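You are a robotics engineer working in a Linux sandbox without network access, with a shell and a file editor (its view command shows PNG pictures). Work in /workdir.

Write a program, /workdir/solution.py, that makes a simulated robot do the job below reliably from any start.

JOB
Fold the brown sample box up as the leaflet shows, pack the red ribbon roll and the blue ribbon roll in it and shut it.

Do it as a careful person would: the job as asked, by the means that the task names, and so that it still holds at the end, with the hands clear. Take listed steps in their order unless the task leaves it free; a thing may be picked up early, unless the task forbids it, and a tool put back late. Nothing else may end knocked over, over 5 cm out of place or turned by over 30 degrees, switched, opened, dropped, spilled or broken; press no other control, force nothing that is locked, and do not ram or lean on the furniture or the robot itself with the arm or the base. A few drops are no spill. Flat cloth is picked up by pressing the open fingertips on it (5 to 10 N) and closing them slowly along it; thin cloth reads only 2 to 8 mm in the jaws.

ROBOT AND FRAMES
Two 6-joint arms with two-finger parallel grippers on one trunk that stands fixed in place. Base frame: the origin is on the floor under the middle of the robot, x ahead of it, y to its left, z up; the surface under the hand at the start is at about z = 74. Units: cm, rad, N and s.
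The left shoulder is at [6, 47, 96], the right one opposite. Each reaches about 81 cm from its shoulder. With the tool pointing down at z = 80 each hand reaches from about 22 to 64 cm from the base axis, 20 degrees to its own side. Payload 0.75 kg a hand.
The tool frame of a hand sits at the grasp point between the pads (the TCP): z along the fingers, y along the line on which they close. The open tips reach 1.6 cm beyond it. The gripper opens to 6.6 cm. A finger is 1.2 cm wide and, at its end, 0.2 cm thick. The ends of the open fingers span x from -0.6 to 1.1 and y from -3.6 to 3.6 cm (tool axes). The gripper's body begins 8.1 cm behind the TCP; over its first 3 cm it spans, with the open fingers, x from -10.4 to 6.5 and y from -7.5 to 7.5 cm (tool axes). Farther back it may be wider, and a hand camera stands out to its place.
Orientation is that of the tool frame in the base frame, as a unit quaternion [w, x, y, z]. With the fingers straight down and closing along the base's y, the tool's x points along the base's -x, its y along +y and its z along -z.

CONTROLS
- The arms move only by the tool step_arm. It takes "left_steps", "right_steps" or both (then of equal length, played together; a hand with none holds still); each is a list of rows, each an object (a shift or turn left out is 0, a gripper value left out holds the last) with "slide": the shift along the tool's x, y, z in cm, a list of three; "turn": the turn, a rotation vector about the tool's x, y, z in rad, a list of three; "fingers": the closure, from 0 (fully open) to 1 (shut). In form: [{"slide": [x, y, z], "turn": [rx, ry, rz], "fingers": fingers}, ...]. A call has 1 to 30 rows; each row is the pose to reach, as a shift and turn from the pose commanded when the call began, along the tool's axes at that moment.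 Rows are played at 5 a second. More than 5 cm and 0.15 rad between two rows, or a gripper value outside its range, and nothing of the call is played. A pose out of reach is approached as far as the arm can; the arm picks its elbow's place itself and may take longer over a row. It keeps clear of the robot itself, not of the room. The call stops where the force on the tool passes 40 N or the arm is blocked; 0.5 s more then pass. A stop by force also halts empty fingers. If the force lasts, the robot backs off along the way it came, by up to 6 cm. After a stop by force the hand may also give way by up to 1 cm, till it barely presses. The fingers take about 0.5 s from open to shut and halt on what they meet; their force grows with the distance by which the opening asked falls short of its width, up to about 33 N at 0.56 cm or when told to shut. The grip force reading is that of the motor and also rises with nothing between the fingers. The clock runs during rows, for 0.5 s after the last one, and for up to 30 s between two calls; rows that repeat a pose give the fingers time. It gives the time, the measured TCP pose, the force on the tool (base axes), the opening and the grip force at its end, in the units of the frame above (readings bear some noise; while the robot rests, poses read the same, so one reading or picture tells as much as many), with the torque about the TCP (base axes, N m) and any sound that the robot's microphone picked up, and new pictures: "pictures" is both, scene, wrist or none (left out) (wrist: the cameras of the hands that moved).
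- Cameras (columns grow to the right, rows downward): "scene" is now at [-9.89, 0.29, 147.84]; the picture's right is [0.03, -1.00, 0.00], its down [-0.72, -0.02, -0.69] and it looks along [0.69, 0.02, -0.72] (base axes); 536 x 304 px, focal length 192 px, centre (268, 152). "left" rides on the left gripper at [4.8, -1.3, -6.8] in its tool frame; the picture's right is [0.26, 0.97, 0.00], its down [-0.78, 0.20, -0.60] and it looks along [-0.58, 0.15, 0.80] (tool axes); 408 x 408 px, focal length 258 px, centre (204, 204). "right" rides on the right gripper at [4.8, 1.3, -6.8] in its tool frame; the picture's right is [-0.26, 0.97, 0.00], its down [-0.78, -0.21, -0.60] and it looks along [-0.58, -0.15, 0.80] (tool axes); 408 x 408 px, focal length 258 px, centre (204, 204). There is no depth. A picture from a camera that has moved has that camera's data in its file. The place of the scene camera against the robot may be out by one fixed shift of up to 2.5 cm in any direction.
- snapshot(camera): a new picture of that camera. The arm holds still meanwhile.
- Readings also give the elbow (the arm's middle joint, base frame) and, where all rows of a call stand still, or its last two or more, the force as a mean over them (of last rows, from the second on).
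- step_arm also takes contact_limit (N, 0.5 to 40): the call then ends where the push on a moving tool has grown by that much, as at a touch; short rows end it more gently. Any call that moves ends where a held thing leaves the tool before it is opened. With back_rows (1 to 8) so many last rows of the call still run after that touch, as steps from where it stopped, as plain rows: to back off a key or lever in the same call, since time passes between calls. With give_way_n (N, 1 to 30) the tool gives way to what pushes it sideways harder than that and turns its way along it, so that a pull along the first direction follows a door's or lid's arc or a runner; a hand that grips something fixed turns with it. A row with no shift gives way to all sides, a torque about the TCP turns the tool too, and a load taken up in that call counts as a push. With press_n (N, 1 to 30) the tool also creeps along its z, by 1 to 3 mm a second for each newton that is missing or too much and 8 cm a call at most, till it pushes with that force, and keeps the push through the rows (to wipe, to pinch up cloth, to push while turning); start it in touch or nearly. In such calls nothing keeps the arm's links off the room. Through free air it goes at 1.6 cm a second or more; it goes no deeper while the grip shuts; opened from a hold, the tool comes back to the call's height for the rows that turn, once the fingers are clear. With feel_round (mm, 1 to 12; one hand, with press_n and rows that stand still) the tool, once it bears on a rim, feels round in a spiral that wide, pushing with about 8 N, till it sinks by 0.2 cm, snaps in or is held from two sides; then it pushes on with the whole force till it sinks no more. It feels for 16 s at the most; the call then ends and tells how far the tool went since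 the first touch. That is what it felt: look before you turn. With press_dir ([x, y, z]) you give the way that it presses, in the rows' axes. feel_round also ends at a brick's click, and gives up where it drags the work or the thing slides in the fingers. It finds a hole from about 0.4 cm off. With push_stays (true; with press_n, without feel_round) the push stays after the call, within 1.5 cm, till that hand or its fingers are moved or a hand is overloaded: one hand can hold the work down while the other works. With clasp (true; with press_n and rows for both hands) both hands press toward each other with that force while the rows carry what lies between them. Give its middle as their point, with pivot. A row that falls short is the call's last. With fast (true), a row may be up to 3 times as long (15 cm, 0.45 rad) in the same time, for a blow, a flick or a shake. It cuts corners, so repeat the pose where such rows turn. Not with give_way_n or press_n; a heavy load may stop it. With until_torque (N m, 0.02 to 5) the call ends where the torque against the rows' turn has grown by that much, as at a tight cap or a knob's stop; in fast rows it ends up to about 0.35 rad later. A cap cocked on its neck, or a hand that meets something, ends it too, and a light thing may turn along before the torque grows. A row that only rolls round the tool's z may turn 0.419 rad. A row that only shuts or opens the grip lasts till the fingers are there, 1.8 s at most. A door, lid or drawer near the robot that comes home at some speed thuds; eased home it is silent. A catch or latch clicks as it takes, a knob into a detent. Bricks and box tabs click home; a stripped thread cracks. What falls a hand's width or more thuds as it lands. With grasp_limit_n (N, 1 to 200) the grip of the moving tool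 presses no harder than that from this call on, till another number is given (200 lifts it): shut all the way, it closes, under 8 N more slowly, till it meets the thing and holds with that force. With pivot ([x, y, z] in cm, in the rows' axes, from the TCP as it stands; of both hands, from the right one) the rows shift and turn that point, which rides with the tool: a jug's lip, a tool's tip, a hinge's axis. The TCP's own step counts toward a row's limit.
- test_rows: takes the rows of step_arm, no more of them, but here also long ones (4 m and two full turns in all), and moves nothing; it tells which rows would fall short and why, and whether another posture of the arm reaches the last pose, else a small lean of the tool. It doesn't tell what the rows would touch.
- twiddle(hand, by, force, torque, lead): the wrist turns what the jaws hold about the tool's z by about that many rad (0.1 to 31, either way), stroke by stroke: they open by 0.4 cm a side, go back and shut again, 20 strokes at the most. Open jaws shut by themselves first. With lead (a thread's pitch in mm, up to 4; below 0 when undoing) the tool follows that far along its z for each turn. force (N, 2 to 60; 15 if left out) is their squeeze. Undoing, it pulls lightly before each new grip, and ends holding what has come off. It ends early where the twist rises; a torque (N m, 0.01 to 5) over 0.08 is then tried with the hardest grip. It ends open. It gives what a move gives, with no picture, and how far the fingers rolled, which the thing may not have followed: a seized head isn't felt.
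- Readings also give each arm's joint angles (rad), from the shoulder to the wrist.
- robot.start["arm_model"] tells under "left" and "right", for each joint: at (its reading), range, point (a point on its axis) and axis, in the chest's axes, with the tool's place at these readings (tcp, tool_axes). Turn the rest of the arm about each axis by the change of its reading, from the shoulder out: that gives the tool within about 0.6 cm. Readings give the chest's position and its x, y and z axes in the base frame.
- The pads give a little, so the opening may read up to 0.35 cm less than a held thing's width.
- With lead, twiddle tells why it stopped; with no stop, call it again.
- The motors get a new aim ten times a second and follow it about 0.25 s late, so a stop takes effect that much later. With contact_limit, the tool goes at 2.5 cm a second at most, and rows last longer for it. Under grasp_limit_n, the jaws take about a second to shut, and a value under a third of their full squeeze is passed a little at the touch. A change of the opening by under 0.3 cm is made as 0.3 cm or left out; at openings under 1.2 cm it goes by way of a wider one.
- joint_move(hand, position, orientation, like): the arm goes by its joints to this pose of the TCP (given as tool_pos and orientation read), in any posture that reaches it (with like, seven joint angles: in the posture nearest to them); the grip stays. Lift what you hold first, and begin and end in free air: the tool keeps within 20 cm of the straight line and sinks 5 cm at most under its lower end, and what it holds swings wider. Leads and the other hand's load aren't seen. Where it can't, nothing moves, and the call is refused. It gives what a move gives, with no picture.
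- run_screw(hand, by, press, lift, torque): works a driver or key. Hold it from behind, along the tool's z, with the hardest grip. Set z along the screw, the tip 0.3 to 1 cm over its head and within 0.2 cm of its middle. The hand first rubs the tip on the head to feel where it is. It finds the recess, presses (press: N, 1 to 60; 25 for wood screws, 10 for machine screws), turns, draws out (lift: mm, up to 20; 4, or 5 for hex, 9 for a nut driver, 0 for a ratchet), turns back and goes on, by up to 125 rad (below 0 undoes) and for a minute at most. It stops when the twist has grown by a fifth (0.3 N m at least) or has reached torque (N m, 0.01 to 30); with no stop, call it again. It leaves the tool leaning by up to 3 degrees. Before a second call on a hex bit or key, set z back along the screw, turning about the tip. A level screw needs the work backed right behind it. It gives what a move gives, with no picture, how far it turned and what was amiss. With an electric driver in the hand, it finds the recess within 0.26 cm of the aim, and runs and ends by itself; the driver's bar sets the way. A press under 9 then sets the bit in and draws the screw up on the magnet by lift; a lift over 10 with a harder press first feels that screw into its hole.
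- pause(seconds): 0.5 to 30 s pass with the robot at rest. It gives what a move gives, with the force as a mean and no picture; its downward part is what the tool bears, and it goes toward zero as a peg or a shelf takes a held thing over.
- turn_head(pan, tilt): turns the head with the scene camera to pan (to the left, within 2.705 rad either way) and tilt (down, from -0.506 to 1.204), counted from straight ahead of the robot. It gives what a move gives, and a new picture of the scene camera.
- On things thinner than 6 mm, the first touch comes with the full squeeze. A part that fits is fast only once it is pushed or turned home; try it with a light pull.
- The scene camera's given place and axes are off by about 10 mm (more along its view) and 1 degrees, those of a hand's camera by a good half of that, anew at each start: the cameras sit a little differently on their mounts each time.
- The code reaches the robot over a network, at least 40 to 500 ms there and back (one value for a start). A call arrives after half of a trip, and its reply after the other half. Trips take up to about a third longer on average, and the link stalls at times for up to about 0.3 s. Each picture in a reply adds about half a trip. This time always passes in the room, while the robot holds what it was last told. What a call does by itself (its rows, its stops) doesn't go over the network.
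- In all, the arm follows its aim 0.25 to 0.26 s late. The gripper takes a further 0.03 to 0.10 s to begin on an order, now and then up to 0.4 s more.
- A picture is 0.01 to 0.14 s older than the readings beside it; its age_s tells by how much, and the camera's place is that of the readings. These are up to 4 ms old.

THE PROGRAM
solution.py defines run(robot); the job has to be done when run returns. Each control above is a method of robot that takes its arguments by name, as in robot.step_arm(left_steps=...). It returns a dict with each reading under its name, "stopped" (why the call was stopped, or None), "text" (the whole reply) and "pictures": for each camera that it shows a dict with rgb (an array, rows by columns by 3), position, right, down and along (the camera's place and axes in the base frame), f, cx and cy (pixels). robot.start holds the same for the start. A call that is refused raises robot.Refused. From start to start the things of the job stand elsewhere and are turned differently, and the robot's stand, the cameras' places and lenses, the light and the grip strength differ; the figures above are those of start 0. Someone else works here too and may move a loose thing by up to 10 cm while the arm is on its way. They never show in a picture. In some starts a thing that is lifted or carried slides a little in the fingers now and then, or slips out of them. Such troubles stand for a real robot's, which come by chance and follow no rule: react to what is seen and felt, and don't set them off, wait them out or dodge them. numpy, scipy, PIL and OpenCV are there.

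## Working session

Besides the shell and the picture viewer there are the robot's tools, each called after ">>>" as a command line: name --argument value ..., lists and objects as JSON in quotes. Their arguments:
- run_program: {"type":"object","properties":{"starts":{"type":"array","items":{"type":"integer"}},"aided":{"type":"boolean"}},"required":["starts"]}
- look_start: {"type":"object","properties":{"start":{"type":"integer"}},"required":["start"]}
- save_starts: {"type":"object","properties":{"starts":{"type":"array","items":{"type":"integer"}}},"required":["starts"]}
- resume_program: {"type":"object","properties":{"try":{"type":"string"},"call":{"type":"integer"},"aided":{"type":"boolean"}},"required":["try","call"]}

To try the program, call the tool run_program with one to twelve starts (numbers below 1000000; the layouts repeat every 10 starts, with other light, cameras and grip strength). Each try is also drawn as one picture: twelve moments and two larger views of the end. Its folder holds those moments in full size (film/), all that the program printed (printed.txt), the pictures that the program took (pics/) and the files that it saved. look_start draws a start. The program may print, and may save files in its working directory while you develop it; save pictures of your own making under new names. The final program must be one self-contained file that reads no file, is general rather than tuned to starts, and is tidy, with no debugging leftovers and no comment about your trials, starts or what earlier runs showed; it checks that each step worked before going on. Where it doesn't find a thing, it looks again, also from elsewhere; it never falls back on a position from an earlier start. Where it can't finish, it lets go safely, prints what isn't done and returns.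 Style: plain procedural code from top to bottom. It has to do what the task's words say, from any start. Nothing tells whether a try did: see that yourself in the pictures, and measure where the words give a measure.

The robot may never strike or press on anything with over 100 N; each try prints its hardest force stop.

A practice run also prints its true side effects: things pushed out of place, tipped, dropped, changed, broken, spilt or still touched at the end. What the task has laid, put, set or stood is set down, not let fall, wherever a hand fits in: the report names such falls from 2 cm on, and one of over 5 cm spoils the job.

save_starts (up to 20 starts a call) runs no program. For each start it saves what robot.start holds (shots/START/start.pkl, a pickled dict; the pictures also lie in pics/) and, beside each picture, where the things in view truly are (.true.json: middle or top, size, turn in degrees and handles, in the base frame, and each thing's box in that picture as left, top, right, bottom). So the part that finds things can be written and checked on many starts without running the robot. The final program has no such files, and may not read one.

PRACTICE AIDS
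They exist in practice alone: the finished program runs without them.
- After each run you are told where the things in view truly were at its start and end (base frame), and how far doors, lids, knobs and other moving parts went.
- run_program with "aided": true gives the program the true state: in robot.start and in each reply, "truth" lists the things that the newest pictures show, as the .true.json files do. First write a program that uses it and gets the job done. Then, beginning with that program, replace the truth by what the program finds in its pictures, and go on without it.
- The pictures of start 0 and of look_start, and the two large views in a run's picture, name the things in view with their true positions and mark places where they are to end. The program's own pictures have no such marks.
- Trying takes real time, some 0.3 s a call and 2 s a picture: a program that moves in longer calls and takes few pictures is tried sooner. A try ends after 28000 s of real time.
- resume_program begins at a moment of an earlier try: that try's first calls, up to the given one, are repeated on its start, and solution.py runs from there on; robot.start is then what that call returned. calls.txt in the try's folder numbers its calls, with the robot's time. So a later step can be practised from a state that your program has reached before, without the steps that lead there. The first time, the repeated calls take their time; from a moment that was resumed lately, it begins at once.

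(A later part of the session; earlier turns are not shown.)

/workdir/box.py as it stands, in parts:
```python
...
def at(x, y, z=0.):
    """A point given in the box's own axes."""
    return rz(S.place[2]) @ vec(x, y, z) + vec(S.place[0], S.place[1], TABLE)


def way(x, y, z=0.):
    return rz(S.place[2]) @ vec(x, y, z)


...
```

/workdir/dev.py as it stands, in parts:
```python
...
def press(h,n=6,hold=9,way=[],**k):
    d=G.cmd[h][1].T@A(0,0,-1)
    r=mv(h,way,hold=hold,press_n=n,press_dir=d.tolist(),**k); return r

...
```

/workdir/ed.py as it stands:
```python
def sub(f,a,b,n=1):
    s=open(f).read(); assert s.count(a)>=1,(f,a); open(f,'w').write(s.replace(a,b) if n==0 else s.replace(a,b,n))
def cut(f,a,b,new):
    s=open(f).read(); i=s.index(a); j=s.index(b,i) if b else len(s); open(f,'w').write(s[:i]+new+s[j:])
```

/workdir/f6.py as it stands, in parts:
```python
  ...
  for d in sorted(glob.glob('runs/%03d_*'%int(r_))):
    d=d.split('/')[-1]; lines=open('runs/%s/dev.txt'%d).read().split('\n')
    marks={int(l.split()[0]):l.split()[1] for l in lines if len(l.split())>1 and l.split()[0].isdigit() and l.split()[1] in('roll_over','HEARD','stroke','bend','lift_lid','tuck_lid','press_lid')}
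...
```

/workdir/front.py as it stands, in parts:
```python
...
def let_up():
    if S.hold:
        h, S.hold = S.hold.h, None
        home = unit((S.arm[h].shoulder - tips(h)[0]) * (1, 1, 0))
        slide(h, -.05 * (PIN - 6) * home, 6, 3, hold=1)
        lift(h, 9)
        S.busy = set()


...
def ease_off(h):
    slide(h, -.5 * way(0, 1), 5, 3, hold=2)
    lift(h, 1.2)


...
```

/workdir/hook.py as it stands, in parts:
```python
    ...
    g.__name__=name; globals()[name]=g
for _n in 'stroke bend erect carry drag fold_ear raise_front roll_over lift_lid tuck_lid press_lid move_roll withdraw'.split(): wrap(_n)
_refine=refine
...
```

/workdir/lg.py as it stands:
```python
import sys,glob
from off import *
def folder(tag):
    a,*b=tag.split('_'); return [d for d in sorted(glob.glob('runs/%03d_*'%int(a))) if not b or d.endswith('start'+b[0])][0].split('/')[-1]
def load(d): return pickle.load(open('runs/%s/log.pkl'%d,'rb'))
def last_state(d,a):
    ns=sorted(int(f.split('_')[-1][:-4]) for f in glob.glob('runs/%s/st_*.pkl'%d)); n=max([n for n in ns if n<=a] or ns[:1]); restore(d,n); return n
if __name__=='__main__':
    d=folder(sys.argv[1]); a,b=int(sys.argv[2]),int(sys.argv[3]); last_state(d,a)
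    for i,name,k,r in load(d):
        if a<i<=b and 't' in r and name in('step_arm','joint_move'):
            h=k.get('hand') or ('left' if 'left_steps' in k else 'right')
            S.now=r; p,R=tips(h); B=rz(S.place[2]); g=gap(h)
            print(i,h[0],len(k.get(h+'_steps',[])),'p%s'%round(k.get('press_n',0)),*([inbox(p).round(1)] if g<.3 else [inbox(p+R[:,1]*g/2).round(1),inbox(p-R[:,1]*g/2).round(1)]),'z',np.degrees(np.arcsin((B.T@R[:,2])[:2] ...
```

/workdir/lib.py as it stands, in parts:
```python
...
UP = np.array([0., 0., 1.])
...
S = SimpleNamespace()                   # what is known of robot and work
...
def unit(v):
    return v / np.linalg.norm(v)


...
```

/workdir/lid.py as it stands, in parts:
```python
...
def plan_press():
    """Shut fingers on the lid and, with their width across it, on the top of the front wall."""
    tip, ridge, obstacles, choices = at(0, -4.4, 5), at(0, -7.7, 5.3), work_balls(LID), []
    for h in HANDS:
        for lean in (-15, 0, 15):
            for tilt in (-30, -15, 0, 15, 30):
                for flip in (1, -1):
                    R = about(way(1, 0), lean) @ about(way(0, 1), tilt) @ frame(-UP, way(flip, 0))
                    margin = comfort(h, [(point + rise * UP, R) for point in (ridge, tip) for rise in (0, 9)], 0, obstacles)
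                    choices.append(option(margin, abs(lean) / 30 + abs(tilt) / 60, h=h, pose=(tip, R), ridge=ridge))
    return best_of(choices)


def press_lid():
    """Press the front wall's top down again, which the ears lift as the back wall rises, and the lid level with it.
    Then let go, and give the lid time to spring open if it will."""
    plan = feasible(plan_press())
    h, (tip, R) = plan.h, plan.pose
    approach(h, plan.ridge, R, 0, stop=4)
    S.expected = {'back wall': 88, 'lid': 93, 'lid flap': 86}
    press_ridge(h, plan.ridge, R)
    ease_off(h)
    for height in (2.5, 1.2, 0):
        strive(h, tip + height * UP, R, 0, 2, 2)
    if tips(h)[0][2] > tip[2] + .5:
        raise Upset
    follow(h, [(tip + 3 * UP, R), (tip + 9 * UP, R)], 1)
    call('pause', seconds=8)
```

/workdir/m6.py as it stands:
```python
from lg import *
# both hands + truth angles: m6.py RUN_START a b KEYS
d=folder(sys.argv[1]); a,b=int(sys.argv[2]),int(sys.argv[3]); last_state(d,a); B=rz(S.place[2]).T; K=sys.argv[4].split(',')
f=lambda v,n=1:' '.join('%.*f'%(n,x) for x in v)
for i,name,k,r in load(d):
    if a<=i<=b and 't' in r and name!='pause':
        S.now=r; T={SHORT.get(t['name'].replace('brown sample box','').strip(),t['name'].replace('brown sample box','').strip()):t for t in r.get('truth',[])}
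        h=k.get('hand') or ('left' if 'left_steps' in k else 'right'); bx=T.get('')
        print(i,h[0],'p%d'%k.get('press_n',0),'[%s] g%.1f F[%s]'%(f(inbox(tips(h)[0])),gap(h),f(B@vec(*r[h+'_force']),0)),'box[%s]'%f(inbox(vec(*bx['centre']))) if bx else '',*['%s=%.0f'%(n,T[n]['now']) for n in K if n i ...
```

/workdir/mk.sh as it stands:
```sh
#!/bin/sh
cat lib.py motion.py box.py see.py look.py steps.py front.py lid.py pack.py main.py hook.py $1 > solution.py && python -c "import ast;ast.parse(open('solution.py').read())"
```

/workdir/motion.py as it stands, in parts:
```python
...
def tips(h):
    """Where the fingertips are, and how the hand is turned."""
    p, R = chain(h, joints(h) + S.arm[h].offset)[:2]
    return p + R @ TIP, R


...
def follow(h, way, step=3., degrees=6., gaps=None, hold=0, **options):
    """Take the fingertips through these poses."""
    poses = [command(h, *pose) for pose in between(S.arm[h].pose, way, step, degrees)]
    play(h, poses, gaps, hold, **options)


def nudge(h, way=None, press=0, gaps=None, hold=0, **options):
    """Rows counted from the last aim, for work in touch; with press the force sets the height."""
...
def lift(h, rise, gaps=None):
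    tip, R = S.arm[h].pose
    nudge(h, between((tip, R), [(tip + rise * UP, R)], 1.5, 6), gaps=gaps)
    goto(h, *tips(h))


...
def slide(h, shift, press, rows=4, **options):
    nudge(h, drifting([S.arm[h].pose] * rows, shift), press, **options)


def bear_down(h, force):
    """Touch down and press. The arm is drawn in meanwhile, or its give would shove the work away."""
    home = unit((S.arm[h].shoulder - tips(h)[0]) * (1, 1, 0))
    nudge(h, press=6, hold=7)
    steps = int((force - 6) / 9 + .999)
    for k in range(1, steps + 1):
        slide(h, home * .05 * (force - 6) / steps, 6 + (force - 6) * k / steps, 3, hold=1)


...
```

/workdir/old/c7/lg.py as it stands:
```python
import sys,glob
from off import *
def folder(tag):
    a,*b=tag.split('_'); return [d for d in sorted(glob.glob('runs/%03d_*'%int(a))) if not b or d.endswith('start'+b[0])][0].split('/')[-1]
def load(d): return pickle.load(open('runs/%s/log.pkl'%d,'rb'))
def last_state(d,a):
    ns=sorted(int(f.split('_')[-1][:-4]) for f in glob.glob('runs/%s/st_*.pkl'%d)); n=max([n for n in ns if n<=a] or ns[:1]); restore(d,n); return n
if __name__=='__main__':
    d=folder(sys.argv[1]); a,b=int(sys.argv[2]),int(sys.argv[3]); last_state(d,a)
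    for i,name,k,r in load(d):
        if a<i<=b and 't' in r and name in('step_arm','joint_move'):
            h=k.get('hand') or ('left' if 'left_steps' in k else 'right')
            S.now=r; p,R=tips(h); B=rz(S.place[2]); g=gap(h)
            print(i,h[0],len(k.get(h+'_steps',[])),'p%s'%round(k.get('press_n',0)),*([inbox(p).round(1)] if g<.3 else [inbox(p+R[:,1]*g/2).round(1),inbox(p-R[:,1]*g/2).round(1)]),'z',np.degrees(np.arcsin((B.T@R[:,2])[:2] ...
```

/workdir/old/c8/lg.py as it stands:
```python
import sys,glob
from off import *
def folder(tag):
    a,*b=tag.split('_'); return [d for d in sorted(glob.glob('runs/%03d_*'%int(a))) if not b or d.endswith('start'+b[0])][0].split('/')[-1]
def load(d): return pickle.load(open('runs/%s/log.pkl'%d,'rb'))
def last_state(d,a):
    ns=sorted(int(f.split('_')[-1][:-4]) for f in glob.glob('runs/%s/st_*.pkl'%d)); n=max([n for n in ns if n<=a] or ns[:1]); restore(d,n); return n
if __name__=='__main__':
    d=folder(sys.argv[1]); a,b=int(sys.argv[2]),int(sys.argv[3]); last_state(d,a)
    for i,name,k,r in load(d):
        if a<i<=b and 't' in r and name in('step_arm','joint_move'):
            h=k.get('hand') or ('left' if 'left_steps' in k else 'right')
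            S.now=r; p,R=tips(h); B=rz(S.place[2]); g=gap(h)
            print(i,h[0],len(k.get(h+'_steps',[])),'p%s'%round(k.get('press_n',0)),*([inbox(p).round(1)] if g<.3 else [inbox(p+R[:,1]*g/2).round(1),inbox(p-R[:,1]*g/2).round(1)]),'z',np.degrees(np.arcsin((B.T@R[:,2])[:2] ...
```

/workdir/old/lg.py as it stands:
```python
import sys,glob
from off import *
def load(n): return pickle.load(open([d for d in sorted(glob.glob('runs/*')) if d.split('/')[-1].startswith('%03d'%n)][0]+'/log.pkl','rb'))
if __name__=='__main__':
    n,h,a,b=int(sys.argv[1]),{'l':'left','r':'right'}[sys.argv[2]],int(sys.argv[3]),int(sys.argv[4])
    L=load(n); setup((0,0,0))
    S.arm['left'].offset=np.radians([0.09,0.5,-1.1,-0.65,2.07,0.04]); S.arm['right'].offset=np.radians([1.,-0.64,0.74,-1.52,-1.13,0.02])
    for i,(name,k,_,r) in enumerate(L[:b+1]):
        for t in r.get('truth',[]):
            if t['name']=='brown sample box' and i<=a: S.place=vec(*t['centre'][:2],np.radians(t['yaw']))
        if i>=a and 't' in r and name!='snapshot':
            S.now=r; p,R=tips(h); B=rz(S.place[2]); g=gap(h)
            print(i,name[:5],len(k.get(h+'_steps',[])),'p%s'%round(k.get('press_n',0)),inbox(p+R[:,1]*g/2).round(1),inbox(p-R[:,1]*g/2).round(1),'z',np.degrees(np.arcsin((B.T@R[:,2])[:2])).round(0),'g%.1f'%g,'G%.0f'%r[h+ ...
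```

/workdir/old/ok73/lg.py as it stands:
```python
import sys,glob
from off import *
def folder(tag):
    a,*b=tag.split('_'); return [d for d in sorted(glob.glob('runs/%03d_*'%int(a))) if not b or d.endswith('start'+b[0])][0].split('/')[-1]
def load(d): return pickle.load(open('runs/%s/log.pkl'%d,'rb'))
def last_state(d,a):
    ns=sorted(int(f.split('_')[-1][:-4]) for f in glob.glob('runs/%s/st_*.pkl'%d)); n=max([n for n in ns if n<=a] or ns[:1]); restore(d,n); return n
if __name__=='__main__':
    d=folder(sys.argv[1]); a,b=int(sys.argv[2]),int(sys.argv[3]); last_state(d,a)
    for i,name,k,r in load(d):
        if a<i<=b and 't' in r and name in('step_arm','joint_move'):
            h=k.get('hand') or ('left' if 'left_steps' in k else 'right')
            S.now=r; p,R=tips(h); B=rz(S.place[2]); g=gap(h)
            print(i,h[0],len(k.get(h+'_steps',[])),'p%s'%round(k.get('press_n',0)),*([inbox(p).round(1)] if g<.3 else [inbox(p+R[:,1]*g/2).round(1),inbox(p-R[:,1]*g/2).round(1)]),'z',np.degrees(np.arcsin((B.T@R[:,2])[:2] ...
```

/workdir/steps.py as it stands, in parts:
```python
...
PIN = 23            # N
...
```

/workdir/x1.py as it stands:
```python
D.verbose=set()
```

```bash
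cd /workdir && for s in 151 152 150 154; do n=$(grep press_lid runs/084_start$s/dev.txt | head -1 | cut -d' ' -f1); echo $s; python m6.py 84_$s $n $((n+20)) WT,IW,BW,LID,FL | cut -c1-110; done
```

```text
151
1168 l p0 [0.1 -7.7 14.2] g6.5 F[7 -8 0] box[0.2 0.5 0.1] WT=77 IW=102 BW=88 LID=95  
1170 l p0 [0.0 -7.7 14.2] g0.0 F[4 -6 -0] box[0.2 0.5 0.1] WT=77 IW=102 BW=88 LID=95  
1171 l p0 [-0.0 -7.7 9.2] g0.0 F[-2 1 2] box[0.2 0.5 0.1] WT=77 IW=102 BW=88 LID=95  
1172 l p0 [-0.0 -7.7 6.2] g0.0 F[0 0 4] box[0.2 0.5 0.1] WT=77 IW=102 BW=88 LID=95  
1173 l p5 [-0.1 -7.6 5.4] g0.0 F[-1 1 9] box[0.2 0.5 0.1] WT=79 IW=102 BW=88 LID=95  
1174 l p12 [-0.1 -7.5 5.4] g0.0 F[0 -2 15] box[0.2 0.5 0.1] WT=79 IW=102 BW=88 LID=95  
1175 l p19 [-0.2 -7.4 5.2] g0.0 F[1 -4 21] box[0.1 0.6 0.1] WT=88 IW=92 BW=88 LID=95  
1176 l p26 [-0.4 -7.2 5.3] g0.0 F[2 -4 28] box[-0.0 0.7 0.1] WT=88 IW=92 BW=88 LID=95  
1177 l p26 [-0.4 -7.3 5.3] g0.0 F[-3 1 27] box[-0.0 0.8 0.1] WT=89 IW=92 BW=88 LID=95  
1178 l p5 [0.0 -7.8 5.4] g0.0 F[-7 6 9] box[0.4 0.5 0.5] WT=89 IW=92 BW=88 LID=95  
1179 l p0 [0.6 -8.4 5.4] g0.0 F[-6 6 1] box[0.8 -0.2 0.2] WT=89 IW=92 BW=88 LID=95  
1180 l p0 [0.7 -8.4 5.3] g0.0 F[-3 4 -3] box[0.8 -0.3 0.1] WT=89 IW=92 BW=88 LID=95  
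1181 l p0 [0.1 -4.5 7.4] g0.0 F[6 -9 1] box[0.8 -0.3 0.1] WT=89 IW=92 BW=88 LID=95  
1182 l p0 [0.1 -4.3 6.0] g0.0 F[0 -2 3] box[0.8 -0.3 0.1] WT=89 IW=92 BW=88 LID=95  
1183 l p0 [0.1 -4.3 4.9] g0.0 F[-2 0 2] box[0.8 -0.3 0.1] WT=89 IW=92 BW=88 LID=95  
1184 l p0 [0.2 -4.4 14.0] g0.0 F[-1 -0 -4] box[0.8 -0.3 0.1] WT=89 IW=92 BW=88 LID=95  
1186 l p0 [6.4 -29.9 23.0] g0.0 F[-5 -1 -1] box[0.8 -0.3 0.1] WT=89 IW=92 BW=88 LID=95  
1187 l p0 [6.4 -30.0 23.0] g6.5 F[-5 -0 -2] box[0.8 -0.3 0.1] WT=89 IW=92 BW=88 LID=95  
152
1149 l p0 [0.2 -7.8 14.2] g6.6 F[7 -11 -1] box[0.1 0.9 0.1] WT=80 IW=99 BW=88 LID=92 FL=87  
1151 l p0 [0.1 -7.6 14.2] g0.0 F[6 -10 -2] box[0.1 0.9 0.1] WT=80 IW=99 BW=88 LID=92 FL=87  
1152 l p0 [0.1 -7.6 9.4] g0.0 F[-1 1 3] box[0.1 0.9 0.1] WT=80 IW=99 BW=88 LID=92 FL=87  
1153 l p0 [0.1 -7.6 6.2] g0.0 F[-1 2 4] box[0.1 0.9 0.1] WT=80 IW=99 BW=88 LID=92 FL=87  
1154 l p5 [0.1 -7.5 5.4] g0.0 F[2 -0 9] box[0.1 0.9 0.1] WT=80 IW=99 BW=87 LID=92 FL=87  
1155 l p12 [0.0 -7.4 5.5] g0.0 F[8 -10 14] box[0.1 0.9 0.1] WT=81 IW=99 BW=87 LID=92 FL=86  
1156 l p19 [-0.1 -7.3 5.3] g0.0 F[8 -11 19] box[-0.1 1.1 0.1] WT=89 IW=92 BW=88 LID=93 FL=86  
1157 l p26 [-0.3 -7.1 5.2] g0.0 F[3 0 27] box[-0.2 1.2 0.1] WT=89 IW=91 BW=87 LID=93 FL=86  
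1158 l p26 [-0.2 -7.0 5.2] g0.0 F[-2 6 26] box[-0.2 1.2 0.1] WT=89 IW=91 BW=87 LID=93 FL=86  
1159 l p5 [-0.2 -8.4 5.2] g0.0 F[-3 5 9] box[-0.2 0.9 2.1] WT=89 IW=91 BW=87 LID=92 FL=86  
1160 l p0 [-0.1 -9.1 5.2] g0.0 F[-7 7 2] box[-0.3 0.6 3.2] WT=89 IW=91 BW=87 LID=92 FL=86  
1161 l p0 [-0.2 -9.3 5.1] g0.0 F[-3 5 -2] box[-0.2 0.5 3.2] WT=89 IW=91 BW=87 LID=92 FL=86  
1162 l p0 [0.1 -4.5 7.6] g0.0 F[7 -12 0] box[-0.3 -0.3 0.1] WT=89 IW=91 BW=87 LID=92 FL=86  
1163 l p0 [0.0 -4.4 6.3] g0.0 F[-2 3 3] box[-0.3 -0.3 0.1] WT=89 IW=91 BW=87 LID=92 FL=86  
1164 l p0 [0.1 -4.4 5.0] g0.0 F[1 -4 4] box[-0.3 -0.3 0.1] WT=89 IW=91 BW=88 LID=94 FL=85  
1165 l p0 [0.1 -4.5 13.8] g0.0 F[-1 -0 -4] box[-0.3 -0.3 0.1] WT=88 IW=91 BW=88 LID=95 FL=84  
1167 l p0 [5.7 -34.0 22.9] g0.0 F[-7 -0 -2] box[-0.3 -0.3 0.1] WT=88 IW=91 BW=88 LID=95 FL=84  
1168 l p0 [5.7 -34.0 23.1] g6.6 F[-2 1 0] box[-0.3 -0.3 0.1] WT=88 IW=91 BW=88 LID=95 FL=84  
150
1201 r p0 [0.1 -7.6 14.4] g6.5 F[9 14 -2]  WT=88 BW=87 LID=92 FL=87  
1203 r p0 [-0.1 -7.9 14.4] g0.0 F[-2 -5 2]  WT=88 BW=87 LID=92 FL=87  
1204 r p0 [0.0 -7.6 9.4] g0.0 F[-2 -2 3]  WT=88 BW=87 LID=92 FL=87  
1205 r p0 [-0.1 -7.8 6.1] g0.0 F[-1 -1 3]  WT=88 BW=87 LID=92 FL=87  
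1206 r p5 [-0.1 -7.8 5.2] g0.0 F[0 2 9]  WT=88 BW=87 LID=92 FL=87  
1207 r p12 [-0.1 -7.8 5.2] g0.0 F[-5 -7 14]  WT=88 BW=87 LID=92 FL=87  
1208 r p19 [-0.1 -7.9 5.2] g0.0 F[-3 -5 19]  WT=89 BW=87 LID=92 FL=86  
1209 r p26 [-0.1 -7.9 5.1] g0.0 F[-3 -7 27]  WT=91 BW=87 LID=92 FL=86  
1210 r p26 [-0.1 -7.8 5.1] g0.0 F[-3 -8 27]  WT=92 BW=87 LID=92 FL=86  
1211 r p5 [0.2 -7.2 5.2] g0.0 F[2 1 9]  WT=92 BW=87 LID=92 FL=87  
1212 r p0 [0.5 -6.7 5.2] g0.0 F[3 6 5]  WT=92 BW=87 LID=92 FL=88  
1213 r p0 [0.5 -6.7 5.2] g0.0 F[-6 -11 -2]  WT=92 BW=87 LID=92 FL=88  
1214 r p0 [0.4 -4.4 7.3] g0.0 F[-7 -12 -3]  WT=92 BW=87 LID=92 FL=88  
1215 r p0 [0.3 -4.3 5.9] g0.0 F[4 5 1]  WT=92 BW=87 LID=92 FL=88  
1216 r p0 [0.1 -4.5 5.1] g0.0 F[0 0 2]  WT=92 BW=88 LID=93 FL=87  
1217 r p0 [0.2 -4.5 13.9] g0.0 F[-1 -0 -5]  WT=92 BW=87 LID=93 FL=87  
1219 r p0 [4.3 28.5 25.0] g0.0 F[-6 1 -0]  WT=92 BW=87 LID=93 FL=87  
1220 r p0 [4.3 28.6 24.9] g6.6 F[-5 1 -1]  WT=92 BW=87 LID=93 FL=87  
154
1129 l p0 [0.2 -7.7 14.3] g6.6 F[7 -9 -1] box[0.1 -0.5 0.1] WT=75 IW=104 BW=90 LID=90  
1131 l p0 [0.1 -7.7 14.4] g0.0 F[3 -4 1] box[0.1 -0.5 0.1] WT=75 IW=104 BW=90 LID=90  
1132 l p0 [0.0 -7.7 9.2] g0.0 F[-1 0 2] box[0.1 -0.5 0.1] WT=75 IW=104 BW=90 LID=90  
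1133 l p0 [0.1 -7.7 6.1] g0.0 F[-0 -0 3] box[0.1 -0.5 0.1] WT=75 IW=104 BW=90 LID=90  
1134 l p5 [0.1 -7.6 5.4] g0.0 F[4 -4 8] box[0.1 -0.5 0.1] WT=76 IW=104 BW=90 LID=91  
1135 l p12 [0.0 -7.5 5.4] g0.0 F[7 -7 14] box[0.1 -0.5 0.1] WT=78 IW=102 BW=90 LID=91  
1136 l p19 [-0.1 -7.4 5.3] g0.0 F[7 -9 21] box[0.0 -0.4 0.1] WT=88 IW=92 BW=90 LID=91  
1137 l p26 [-0.3 -7.1 5.2] g0.0 F[3 -3 28] box[-0.2 -0.1 0.1] WT=89 IW=92 BW=90 LID=91  
1138 l p26 [-0.4 -7.1 5.3] g0.0 F[-1 2 27] box[-0.2 -0.1 0.1] WT=89 IW=92 BW=90 LID=91  
1139 l p5 [-0.3 -8.3 5.3] g0.0 F[-5 4 9] box[-0.2 -0.3 1.7] WT=89 IW=92 BW=90 LID=91  
1140 l p0 [-0.0 -8.8 5.3] g0.0 F[-6 6 1] box[0.1 -0.5 2.4] WT=89 IW=92 BW=90 LID=91  
1141 l p0 [-0.0 -8.8 5.3] g0.0 F[-4 5 -2] box[0.7 -1.5 0.1] WT=89 IW=92 BW=90 LID=91  
1142 l p0 [0.1 -4.4 7.5] g0.0 F[7 -10 1] box[0.7 -1.5 0.1] WT=89 IW=92 BW=90 LID=91  
1143 l p0 [0.1 -4.4 6.2] g0.0 F[-1 1 3] box[0.7 -1.5 0.1] WT=89 IW=92 BW=90 LID=91  
1144 l p0 [0.1 -4.3 5.0] g0.0 F[0 -2 4] box[0.7 -1.5 0.1] WT=88 IW=92 BW=90 LID=92  
1145 l p0 [0.2 -4.4 13.9] g0.0 F[-1 -0 -4] box[0.7 -1.5 0.1] WT=88 IW=92 BW=90 LID=92  
1147 l p0 [7.0 -33.4 23.0] g0.0 F[-5 1 -1] box[0.7 -1.5 0.1] WT=88 IW=92 BW=90 LID=92  
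1148 l p0 [7.1 -33.4 23.0] g6.6 F[1 1 -1] box[0.7 -1.5 0.1] WT=88 IW=92 BW=90 LID=92  
```

View /workdir/runs/084_start151/film.png

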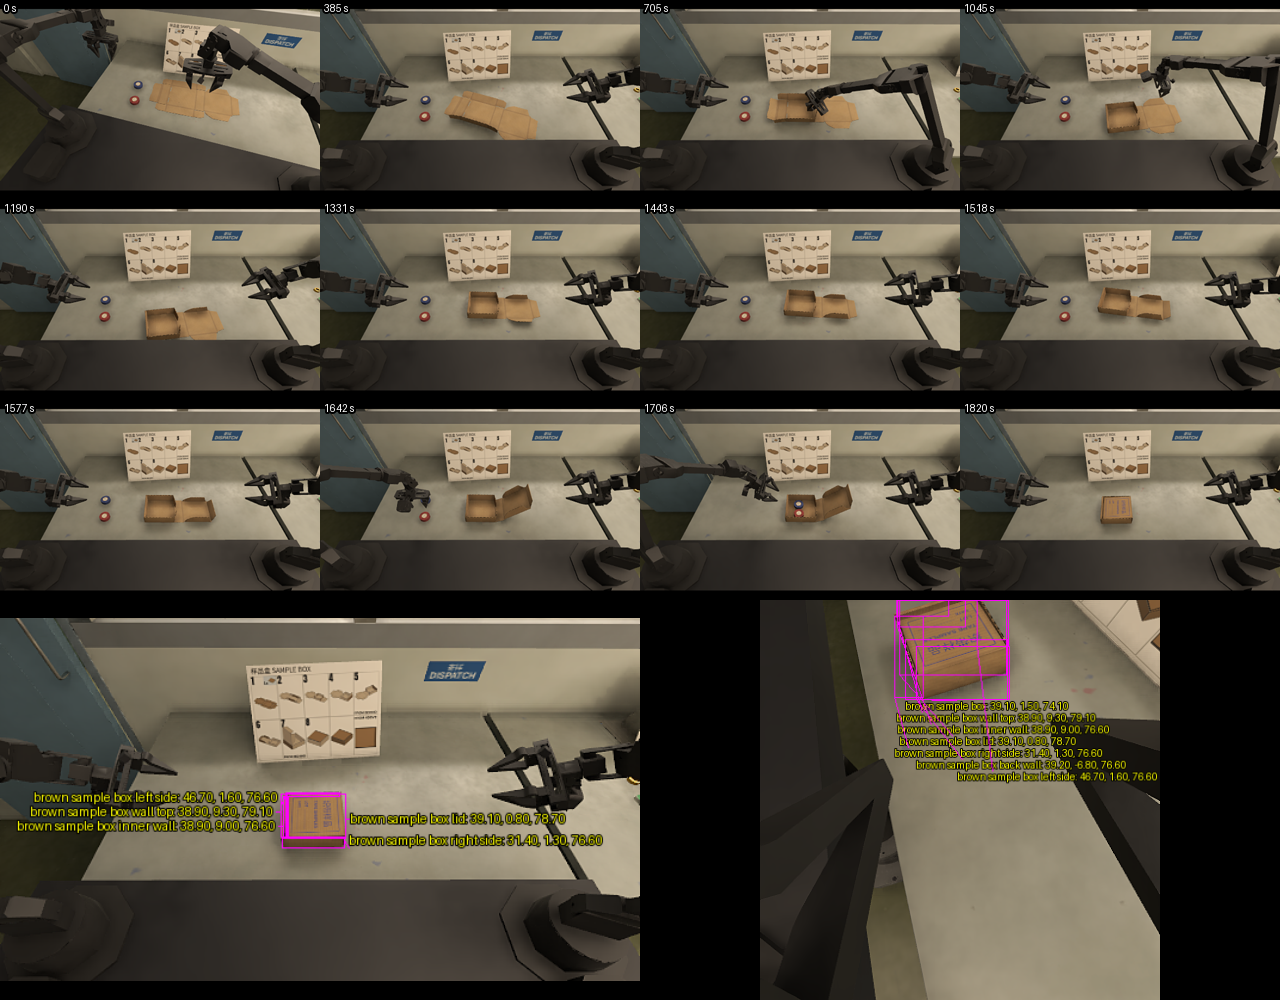

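```bash
cd /workdir && cat > f7.py <<'E'
import sys
from lg import *
# where the box is tipped or lifted
for r_ in sys.argv[1:]:
  for d in sorted(glob.glob('runs/%03d_*'%int(r_))):
    d=d.split('/')[-1]; lines=open('runs/%s/dev.txt'%d).read().split('\n')
    marks=[(int(l.split()[0]),' '.join(l.split()[1:3])) for l in lines if len(l.split())>1 and l.split()[0].isdigit() and l.split()[1] in 'stroke bend erect carry drag fold_ear raise_front roll_over lift_lid tuck_lid press_lid move_roll'.split()]
    worst={}
    for i,name,k,r in load(d):
        T={t['name'].replace('brown sample box','').strip():t for t in r.get('truth',[])}
        if '' in T and T['']['centre'][2]>74.9:
            m=[m for m in marks if m[0]<i][-1]; worst[m]=max(worst.get(m,(0,0)),(round(T['']['centre'][2]-74.1,1),i))
    print(d[4:],*['%s:%.1f@%d'%(m[1].replace(' ','_'),*w) for m,w in worst.items()])
E
python f7.py 84
```

```text
start150
start151
start152 press_lid:3.1@1161
start153 carry_[40.:1.2@912
start154 tuck_lid:3.6@1096 press_lid:2.3@1140
start155
start156 press_lid:1.1@1156
start157 carry_[40.:1.1@873 press_lid:1.6@1199
start158 press_lid:1.9@1138
start159
start160
start166
```

```bash
cd /workdir && python f7.py 82 83; python m6.py 84_154 1085 1112 BW,LID,FL | cut -c1-110; grep -n "carry" -B2 -A2 runs/084_start153/dev.txt | sed -n 1,30p
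```

```text
start106
start109
start110
start112 drag_[-3.:1.0@98 stroke_right:1.1@822
start113
start116
start119
start120 carry_[40.:1.2@294
start126
start129
start106
start130
start131
start132 drag_[-3.:1.2@97
start133
start134 carry_[40.:1.2@794
start135
start136
start137
start138
start139
start149
1089 l p0 [0.1 -11.7 12.9] g6.6 F[6 -4 0] box[0.2 -0.4 0.1] BW=21 LID=19 FL=55  
1091 l p0 [-0.0 -8.8 3.8] g5.0 F[5 -4 2] box[0.2 -0.4 0.1] BW=21 LID=19 FL=55  
1092 r p0 [-0.2 31.1 12.3] g6.6 F[5 0 2] box[0.2 -0.4 0.1] LID=19 FL=55  
1093 r p0 [0.0 24.1 4.5] g5.4 F[-3 1 -2] box[0.2 -0.4 0.1] BW=21 LID=19 FL=55  
1094 r p0 [0.1 19.8 9.4] g6.5 F[-0 1 -5] box[0.2 -0.4 0.5] BW=23 LID=35 FL=55  
1095 r p0 [-0.3 15.2 12.0] g6.5 F[0 2 -6] box[0.1 0.0 1.7] BW=27 LID=45 FL=55  
1096 r p0 [-0.2 12.6 8.2] g6.5 F[4 3 4] box[0.1 0.5 3.7] BW=29 LID=25  
1097 r p0 [-0.4 10.2 7.0] g6.5 F[4 4 5] box[0.1 0.2 2.8] BW=66 LID=23  
1098 r p0 [-0.2 9.8 7.0] g6.5 F[-2 2 -0] box[0.1 0.2 2.8] BW=70 LID=23  
1099 r p0 [-0.2 8.4 7.2] g6.5 F[4 5 4] box[0.2 0.1 2.5] BW=83 LID=24  
1100 r p0 [-0.4 7.4 7.3] g6.5 F[4 6 4] box[0.1 0.1 2.6] BW=90 LID=29  
1101 r p0 [-0.1 6.6 6.8] g6.5 F[-0 2 -6] box[0.2 -0.5 1.0] BW=90 LID=38  
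1102 r p0 [0.1 5.8 6.1] g6.6 F[1 2 -3] box[0.3 -0.8 0.1] BW=90 LID=51 FL=55  
1103 l p0 [0.1 -15.8 7.9] g5.0 F[-5 4 -4] box[0.3 -0.9 0.1] BW=90 LID=50  
1104 l p0 [0.2 -1.7 19.9] g5.0 F[8 -10 -2] box[0.2 -1.1 0.1] BW=90 LID=48 FL=55  
1105 l p0 [0.1 -2.0 18.7] g5.0 F[-9 11 1] box[0.2 -1.2 0.1] BW=90 LID=48 FL=55  
1106 l p0 [0.0 -4.2 16.0] g5.0 F[-8 10 0] box[0.2 -1.2 0.1] BW=90 LID=48 FL=55  
1107 l p0 [0.1 -5.3 13.5] g4.7 F[-6 8 1] box[0.2 -1.2 0.1] BW=90 LID=55 FL=64  
1108 l p0 [-0.1 -5.6 12.0] g4.4 F[-0 0 3] box[0.2 -1.1 0.1] BW=90 LID=59 FL=73  
1109 l p0 [-0.2 -5.3 11.5] g4.1 F[6 -7 2] box[0.1 -0.9 0.1] BW=90 LID=60 FL=83  
1110 l p0 [-0.2 -5.2 10.9] g3.7 F[-7 7 -2] box[0.1 -0.9 0.1] BW=90 LID=61 FL=94  
1111 l p0 [-0.2 -5.3 9.9] g3.4 F[-5 5 -0] box[-0.0 -0.9 0.1] BW=90 LID=65 FL=102  
1112 l p0 [-0.2 -5.9 8.3] g3.4 F[-1 -0 4] box[-0.0 -0.9 0.1] BW=90 LID=72 FL=100  
35-448 stroke inner wall
36-473 look t697 (33.0 5.5 150) e(0.3 0.2 0) cpu1
37:473 carry [40.    0.    3.14]
38-487 look t717 (39.9 0.0 179) e(0.2 0.2 0) RS=83/82 cpu1
39-487 fold_ear 1 1
--
79-876 look t1269 (34.5 -0.3 178) e(0.2 0.3 -0) RBE=72/77 LW=96/95 cpu1
80-876 stroke right lid wing
81:876 carry [40.    0.    3.14]
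82-889 look t1288 (39.8 -0.2 179) e(0.2 0.3 -0) cpu1
83-920 look t1334 (41.6 -0.4 179) e(0.2 0.3 -0) cpu1
--
96-1060 look t1557 (43.5 1.6 177) e(0.2 0.1 0) FL=77/79 cpu1
97-1060 lift_lid
98:1060 carry [40.    0.    3.31]
99-1073 look t1578 (39.9 0.1 189) e(0.1 0.2 0) cpu1
100-1084 look t1592 (40.5 -1.1 189) e(0.1 0.0 0) FL=80/79 cpu1
```

```bash
cd /workdir && python - <<'E'
from ed import *
sub('motion.py','''def bear_down(h, force):
    """Touch down and press. The arm is drawn in meanwhile, or its give would shove the work away."""
    home = unit((S.arm[h].shoulder - tips(h)[0]) * (1, 1, 0))
    nudge(h, press=6, hold=7)
''','''def give(h):
    """How far the soft arm has to be drawn in for each newton that it presses down with, to keep its place."""
    return .05 * unit((S.arm[h].shoulder - tips(h)[0]) * (1, 1, 0))


def bear_down(h, force):
    """Touch down and press, without shoving the work away."""
    back = give(h)
    nudge(h, press=6, hold=7)
''')
sub('motion.py','home * .05 * (force - 6) / steps','back * (force - 6) / steps')
sub('front.py','''        home = unit((S.arm[h].shoulder - tips(h)[0]) * (1, 1, 0))
        slide(h, -.05 * (PIN - 6) * home, 6, 3, hold=1)
''','''        slide(h, -(PIN - 6) * give(h), 6, 3, hold=1)
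''')
sub('lid.py','''    ease_off(h)
    for height in (2.5, 1.2, 0):
''','''    slide(h, way(0, 1.2, 3) - 30 * give(h), 0, 6)       # off towards the lid: drawn outward, the box would tip over
    lift(h, 1.5)
    for height in (2.5, 1.2, .1):
''')
sub('lid.py','''    if tips(h)[0][2] > tip[2] + .5:
        raise Upset
    follow(h, [(tip + 3 * UP, R)''','''    if tips(h)[0][2] > tip[2] + .6:
        raise Upset
    follow(h, [(tip + 3 * UP, R)''')
E
tail -20 lid.py; ./mk.sh x1.py
```

```text
                    choices.append(option(margin, abs(lean) / 30 + abs(tilt) / 60, h=h, pose=(tip, R), ridge=ridge))
    return best_of(choices)


def press_lid():
    """Press the front wall's top down again, which the ears lift as the back wall rises, and the lid level with it.
    Then let go, and give the lid time to spring open if it will."""
    plan = feasible(plan_press())
    h, (tip, R) = plan.h, plan.pose
    approach(h, plan.ridge, R, 0, stop=4)
    S.expected = {'back wall': 88, 'lid': 93, 'lid flap': 86}
    press_ridge(h, plan.ridge, R)
    slide(h, way(0, 1.2, 3) - 30 * give(h), 0, 6)       # off towards the lid: drawn outward, the box would tip over
    lift(h, 1.5)
    for height in (2.5, 1.2, .1):
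        strive(h, tip + height * UP, R, 0, 2, 2)
    if tips(h)[0][2] > tip[2] + .6:
        raise Upset
    follow(h, [(tip + 3 * UP, R), (tip + 9 * UP, R)], 1)
    call('pause', seconds=8)
```

```bash
cd /workdir && python - <<'E'
from ed import *
sub('lid.py','at(0, -4.4, 5), at(0, -7.7, 5.3)','at(0, -4.4, 5.2), at(0, -7.7, 5.3)')
sub('lid.py','(2.5, 1.2, .1)','(2.3, 1, 0)')
sub('lid.py','tip[2] + .6:','tip[2] + .5:')
E
./mk.sh x1.py
```

```text
(no output)
```

>>> run_program --starts '[161,162,163,164,165,167,168,169,170,171,174,176]' --aided true

```text
start 161: the program ran to its end; ended at 1712 s after 1121 calls; force stops 2, the hardest at 40 N; side effects: none; picture: runs/085_start161/film.png
truly, at the start (base frame, cm): brown sample box middle [45.9, 3.9, 74.1], turned -178.0 degrees; ribbon roll middle [35.3, 30.0, 74.9], turned -91.0 degrees; brown sample box inside top [45.9, 3.8, 74.3], turned -178.0 degrees; ribbon roll middle [47.2, 32.2, 74.9], turned -73.0 degrees; brown sample box inner wall middle [45.3, 20.1, 74.1], turned to 0.0 degrees (shut 90.0, open 0.0); brown sample box wall top middle [45.4, 17.3, 74.1], turned to -0.0 degrees (shut 90.0, open 0.0); brown sample box right side middle [35.8, 3.5, 74.1], turned to -0.0 degrees (shut 90.0, open 0.0); brown sample box right back ear middle [36.3, -7.0, 74.1], turned to 0.0 degrees (shut 90.0, open 0.0); brown sample box right front ear middle [35.4, 14.3, 74.1], turned to -0.0 degrees (shut 90.0, open 0.0); brown sample box front wall middle [45.5, 14.6, 74.1], turned to -0.0 degrees (shut 90.0, open 0.0); brown sample box left front ear middle [55.6, 15.1, 74.1], turned to -0.0 degrees (shut 90.0, open 0.0); brown sample box back wall middle [46.4, -6.7, 74.1],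 turned to -0.0 degrees (shut 90.0, open 0.0); brown sample box right lid wing middle [37.7, -17.5, 74.1], turned to 0.0 degrees (shut 90.0, open 0.0); brown sample box lid middle [46.8, -16.8, 74.1], turned to 0.0 degrees (shut 90.0, open 0.0); brown sample box left side middle [56.0, 4.4, 74.1], turned to -0.0 degrees (shut 90.0, open 0.0); brown sample box left back ear middle [56.5, -6.2, 74.1], turned to 0.0 degrees (shut 90.0, open 0.0)
truly, at the end (base frame, cm): brown sample box wall top middle [38.4, 6.9, 79.1], turned to 88.4 degrees (shut 90.0, open 0.0); brown sample box front wall middle [38.3, 7.2, 76.6], turned to 89.4 degrees (shut 90.0, open 0.0); brown sample box inner wall middle [38.5, 6.5, 76.6], turned to 91.2 degrees (shut 90.0, open 0.0); brown sample box lid flap middle [38.6, 6.1, 76.9], turned to 86.1 degrees (shut 90.0, open 0.0); brown sample box back wall middle [41.3, -9.0, 76.6], turned to 87.5 degrees (shut 90.0, open 0.0); brown sample box lid middle [40.0, -1.6, 79.0], turned to 93.1 degrees (shut 90.0, open 0.0); brown sample box right side middle [32.3, -2.3, 76.6], turned to 89.3 degrees (shut 90.0, open 0.0); brown sample box right lid wing middle [33.0, -2.6, 77.1], turned to 93.8 degrees (shut 90.0, open 0.0); brown sample box left lid wing middle [46.9, 0.0, 77.1], turned to 93.5 degrees (shut 90.0, open 0.0); brown sample box left side middle [47.4, 0.5, 76.6], turned to 89.3 degrees (shut 90.0, open 0.0)
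truly, parts that move: brown sample box inner wall turns from 90 (shut) to 0 (open) degrees: 0 at the start, -0.1 to 121.8 on the way, 91.2 at the end; brown sample box wall top turns from 90 (shut) to 0 (open) degrees: -0 at the start, -3.6 to 93.9 on the way, 88.4 at the end; brown sample box right side turns from 90 (shut) to 0 (open) degrees: -0 at the start, -0 to 144.1 on the way, 89.3 at the end; brown sample box right back ear turns from 90 (shut) to 0 (open) degrees: 0 at the start, -21.7 to 154.1 on the way, 89.6 at the end; brown sample box right front ear turns from 90 (shut) to 0 (open) degrees: -0 at the start, -21.8 to 165.7 on the way, 89.6 at the end; brown sample box front wall turns from 90 (shut) to 0 (open) degrees: -0 at the start, -0.4 to 92.8 on the way, 89.4 at the end; brown sample box left front ear turns from 90 (shut) to 0 (open) degrees: -0 at the start, -12.6 to 163.9 on the way, 89.6 at the end; brown sample box back wall turns from 90 (shut) to 0 (open) degrees: -0 at the start, -1.4 to 90.5 on the way, 87.5 at the end
The box is folded, packed and shut.

start 162: the program ran to its end; ended at 2156 s after 1189 calls; force stops 1, the hardest at 40 N; side effects: none; picture: runs/085_start162/film.png
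truly, at the start (base frame, cm): brown sample box middle [46.4, 2.5, 74.1], turned 176.0 degrees; ribbon roll middle [32.7, 29.4, 74.9], turned -111.0 degrees; brown sample box inside top [46.4, 2.3, 74.3], turned 176.0 degrees; ribbon roll middle [57.8, 28.4, 74.9], turned -101.0 degrees; brown sample box inner wall middle [47.6, 18.6, 74.1], turned to 0.0 degrees (shut 90.0, open 0.0); brown sample box right front ear middle [37.2, 14.0, 74.1], turned to -0.0 degrees (shut 90.0, open 0.0); brown sample box wall top middle [47.4, 15.9, 74.1], turned to -0.0 degrees (shut 90.0, open 0.0); brown sample box front wall middle [47.2, 13.1, 74.1], turned to -0.0 degrees (shut 90.0, open 0.0); brown sample box left front ear middle [57.3, 12.4, 74.1], turned to -0.0 degrees (shut 90.0, open 0.0); brown sample box right side middle [36.3, 3.3, 74.1], turned to -0.0 degrees (shut 90.0, open 0.0); brown sample box lid flap middle [44.1, -27.8, 74.1], turned to 0.0 degrees (shut 90.0, open 0.0); brown sample box left side middle [56.5, 1.7, 74.1], turned to -0.0 degrees (shut 90.0, open 0.0); brown sample box right back ear middle [35.5, -7.3, 74.1], turned to 0.0 degrees (shut 90.0, open 0.0)
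truly, at the end (base frame, cm): brown sample box middle [38.8, -0.2, 74.1], turned 180.0 degrees; brown sample box wall top middle [38.9, 7.7, 79.1], turned to 89.8 degrees (shut 90.0, open 0.0); brown sample box front wall middle [38.9, 8.0, 76.6], turned to 89.4 degrees (shut 90.0, open 0.0); brown sample box inner wall middle [38.9, 7.3, 76.6], turned to 90.1 degrees (shut 90.0, open 0.0); brown sample box lid flap middle [38.9, 6.9, 77.0], turned to 86.1 degrees (shut 90.0, open 0.0); brown sample box back wall middle [38.8, -8.4, 76.6], turned to 87.5 degrees (shut 90.0, open 0.0); brown sample box lid middle [38.8, -0.9, 79.0], turned to 92.8 degrees (shut 90.0, open 0.0); brown sample box right side middle [31.2, -0.1, 76.6], turned to 89.3 degrees (shut 90.0, open 0.0); brown sample box left side middle [46.5, -0.2, 76.6], turned to 89.3 degrees (shut 90.0, open 0.0)
truly, parts that move: brown sample box inner wall turns from 90 (shut) to 0 (open) degrees: 0 at the start, -0.2 to 122.7 on the way, 90.1 at the end; brown sample box right front ear turns from 90 (shut) to 0 (open) degrees: -0 at the start, -23 to 166.5 on the way, 89.6 at the end; brown sample box wall top turns from 90 (shut) to 0 (open) degrees: -0 at the start, -3.6 to 93.9 on the way, 89.8 at the end; brown sample box front wall turns from 90 (shut) to 0 (open) degrees: -0 at the start, -0.3 to 91.6 on the way, 89.4 at the end; brown sample box left front ear turns from 90 (shut) to 0 (open) degrees: -0 at the start, -18.7 to 160.2 on the way, 89.6 at the end; brown sample box right side turns from 90 (shut) to 0 (open) degrees: -0 at the start, -0 to 144.6 on the way, 89.3 at the end; brown sample box lid flap turns from 90 (shut) to 0 (open) degrees: 0 at the start, 0 to 136.6 on the way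, 86.1 at the end; brown sample box left side turns from 90 (shut) to 0 (open) degrees: -0 at the start, -0 to 143 on the way, 89.3 at the end
The box is folded, packed and shut.

start 163: the program ran to its end; ended at 1771 s after 1181 calls; force stops 0; side effects: none; picture: runs/085_start163/film.png
truly, at the start (base frame, cm): brown sample box middle [41.5, 4.2, 74.1], turned 144.0 degrees; ribbon roll middle [35.3, 28.0, 74.9], turned -72.0 degrees; brown sample box inside top [41.4, 4.0, 74.3], turned 144.0 degrees; ribbon roll middle [50.6, 28.4, 74.9], turned -91.0 degrees; brown sample box back wall middle [35.2, -4.4, 74.1], turned to -0.0 degrees (shut 90.0, open 0.0); brown sample box right back ear middle [27.1, 1.6, 74.1], turned to 0.0 degrees (shut 90.0, open 0.0); brown sample box lid middle [29.3, -12.6, 74.1], turned to 0.0 degrees (shut 90.0, open 0.0); brown sample box left back ear middle [43.4, -10.3, 74.1], turned to 0.0 degrees (shut 90.0, open 0.0); brown sample box right lid wing middle [21.7, -7.5, 74.1], turned to 0.0 degrees (shut 90.0, open 0.0); brown sample box left lid wing middle [36.4, -18.2, 74.1], turned to 0.0 degrees (shut 90.0, open 0.0); brown sample box right side middle [33.3, 10.1, 74.1], turned to -0.0 degrees (shut 90.0, open 0.0); brown sample box left side middle [49.7, -1.8, 74.1], turned to -0.0 degrees (shut 90.0, open 0.0); brown sample box lid flap middle [23.6, -20.4, 74.1], turned to 0.0 degrees (shut 90.0, open 0.0); brown sample box front wall middle [47.8, 12.8, 74.1], turned to -0.0 degrees (shut 90.0, open 0.0); brown sample box right front ear middle [39.7, 18.8, 74.1], turned to -0.0 degrees (shut 90.0, open 0.0); brown sample box left front ear middle [56.0, 6.9, 74.1], turned to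 -0.0 degrees (shut 90.0, open 0.0)
truly, at the end (base frame, cm): brown sample box middle [40.6, -3.7, 74.1], turned -180.0 degrees; brown sample box wall top middle [40.6, 4.2, 79.1], turned to 88.5 degrees (shut 90.0, open 0.0); brown sample box right front ear middle [35.9, 4.2, 76.6], turned to 89.6 degrees (shut 90.0, open 0.0); brown sample box right back ear middle [35.7, -11.5, 76.6], turned to 89.4 degrees (shut 90.0, open 0.0); brown sample box front wall middle [40.6, 4.5, 76.6], turned to 89.4 degrees (shut 90.0, open 0.0); brown sample box back wall middle [40.7, -11.9, 76.6], turned to 87.6 degrees (shut 90.0, open 0.0); brown sample box inner wall middle [40.6, 3.8, 76.6], turned to 91.2 degrees (shut 90.0, open 0.0); brown sample box lid flap middle [40.6, 3.4, 76.9], turned to 86.1 degrees (shut 90.0, open 0.0); brown sample box lid middle [40.6, -4.4, 79.0], turned to 93.0 degrees (shut 90.0, open 0.0); brown sample box right lid wing middle [33.5, -4.1, 77.1], turned to 93.5 degrees (shut 90.0, open 0.0); brown sample box right side middle [33.0, -3.7, 76.6], turned to 89.3 degrees (shut 90.0, open 0.0); brown sample box left side middle [48.3, -3.6, 76.6], turned to 89.3 degrees (shut 90.0, open 0.0)
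truly, parts that move: brown sample box back wall turns from 90 (shut) to 0 (open) degrees: -0 at the start, -1.4 to 90.5 on the way, 87.6 at the end; brown sample box right back ear turns from 90 (shut) to 0 (open) degrees: 0 at the start, -27.9 to 153.9 on the way, 89.4 at the end; brown sample box lid turns from 90 (shut) to 0 (open) degrees: 0 at the start, -0.8 to 93 on the way, 93 at the end; brown sample box left back ear turns from 90 (shut) to 0 (open) degrees: 0 at the start, -22.8 to 150.9 on the way, 89.7 at the end; brown sample box right lid wing turns from 90 (shut) to 0 (open) degrees: 0 at the start, 0 to 166 on the way, 93.5 at the end; brown sample box left lid wing turns from 90 (shut) to 0 (open) degrees: 0 at the start, 0 to 168.4 on the way, 94.2 at the end; brown sample box right side turns from 90 (shut) to 0 (open) degrees: -0 at the start, -0 to 146.9 on the way, 89.3 at the end; brown sample box left side turns from 90 (shut) to 0 (open) degrees: -0 at the start, -0 to 144.6 on the way, 89.3 at the end
The box is folded, packed and shut.

start 164: the program ran to its end; ended at 2228 s after 1160 calls; force stops 5, the hardest at 40 N; side effects: none; picture: runs/085_start164/film.png
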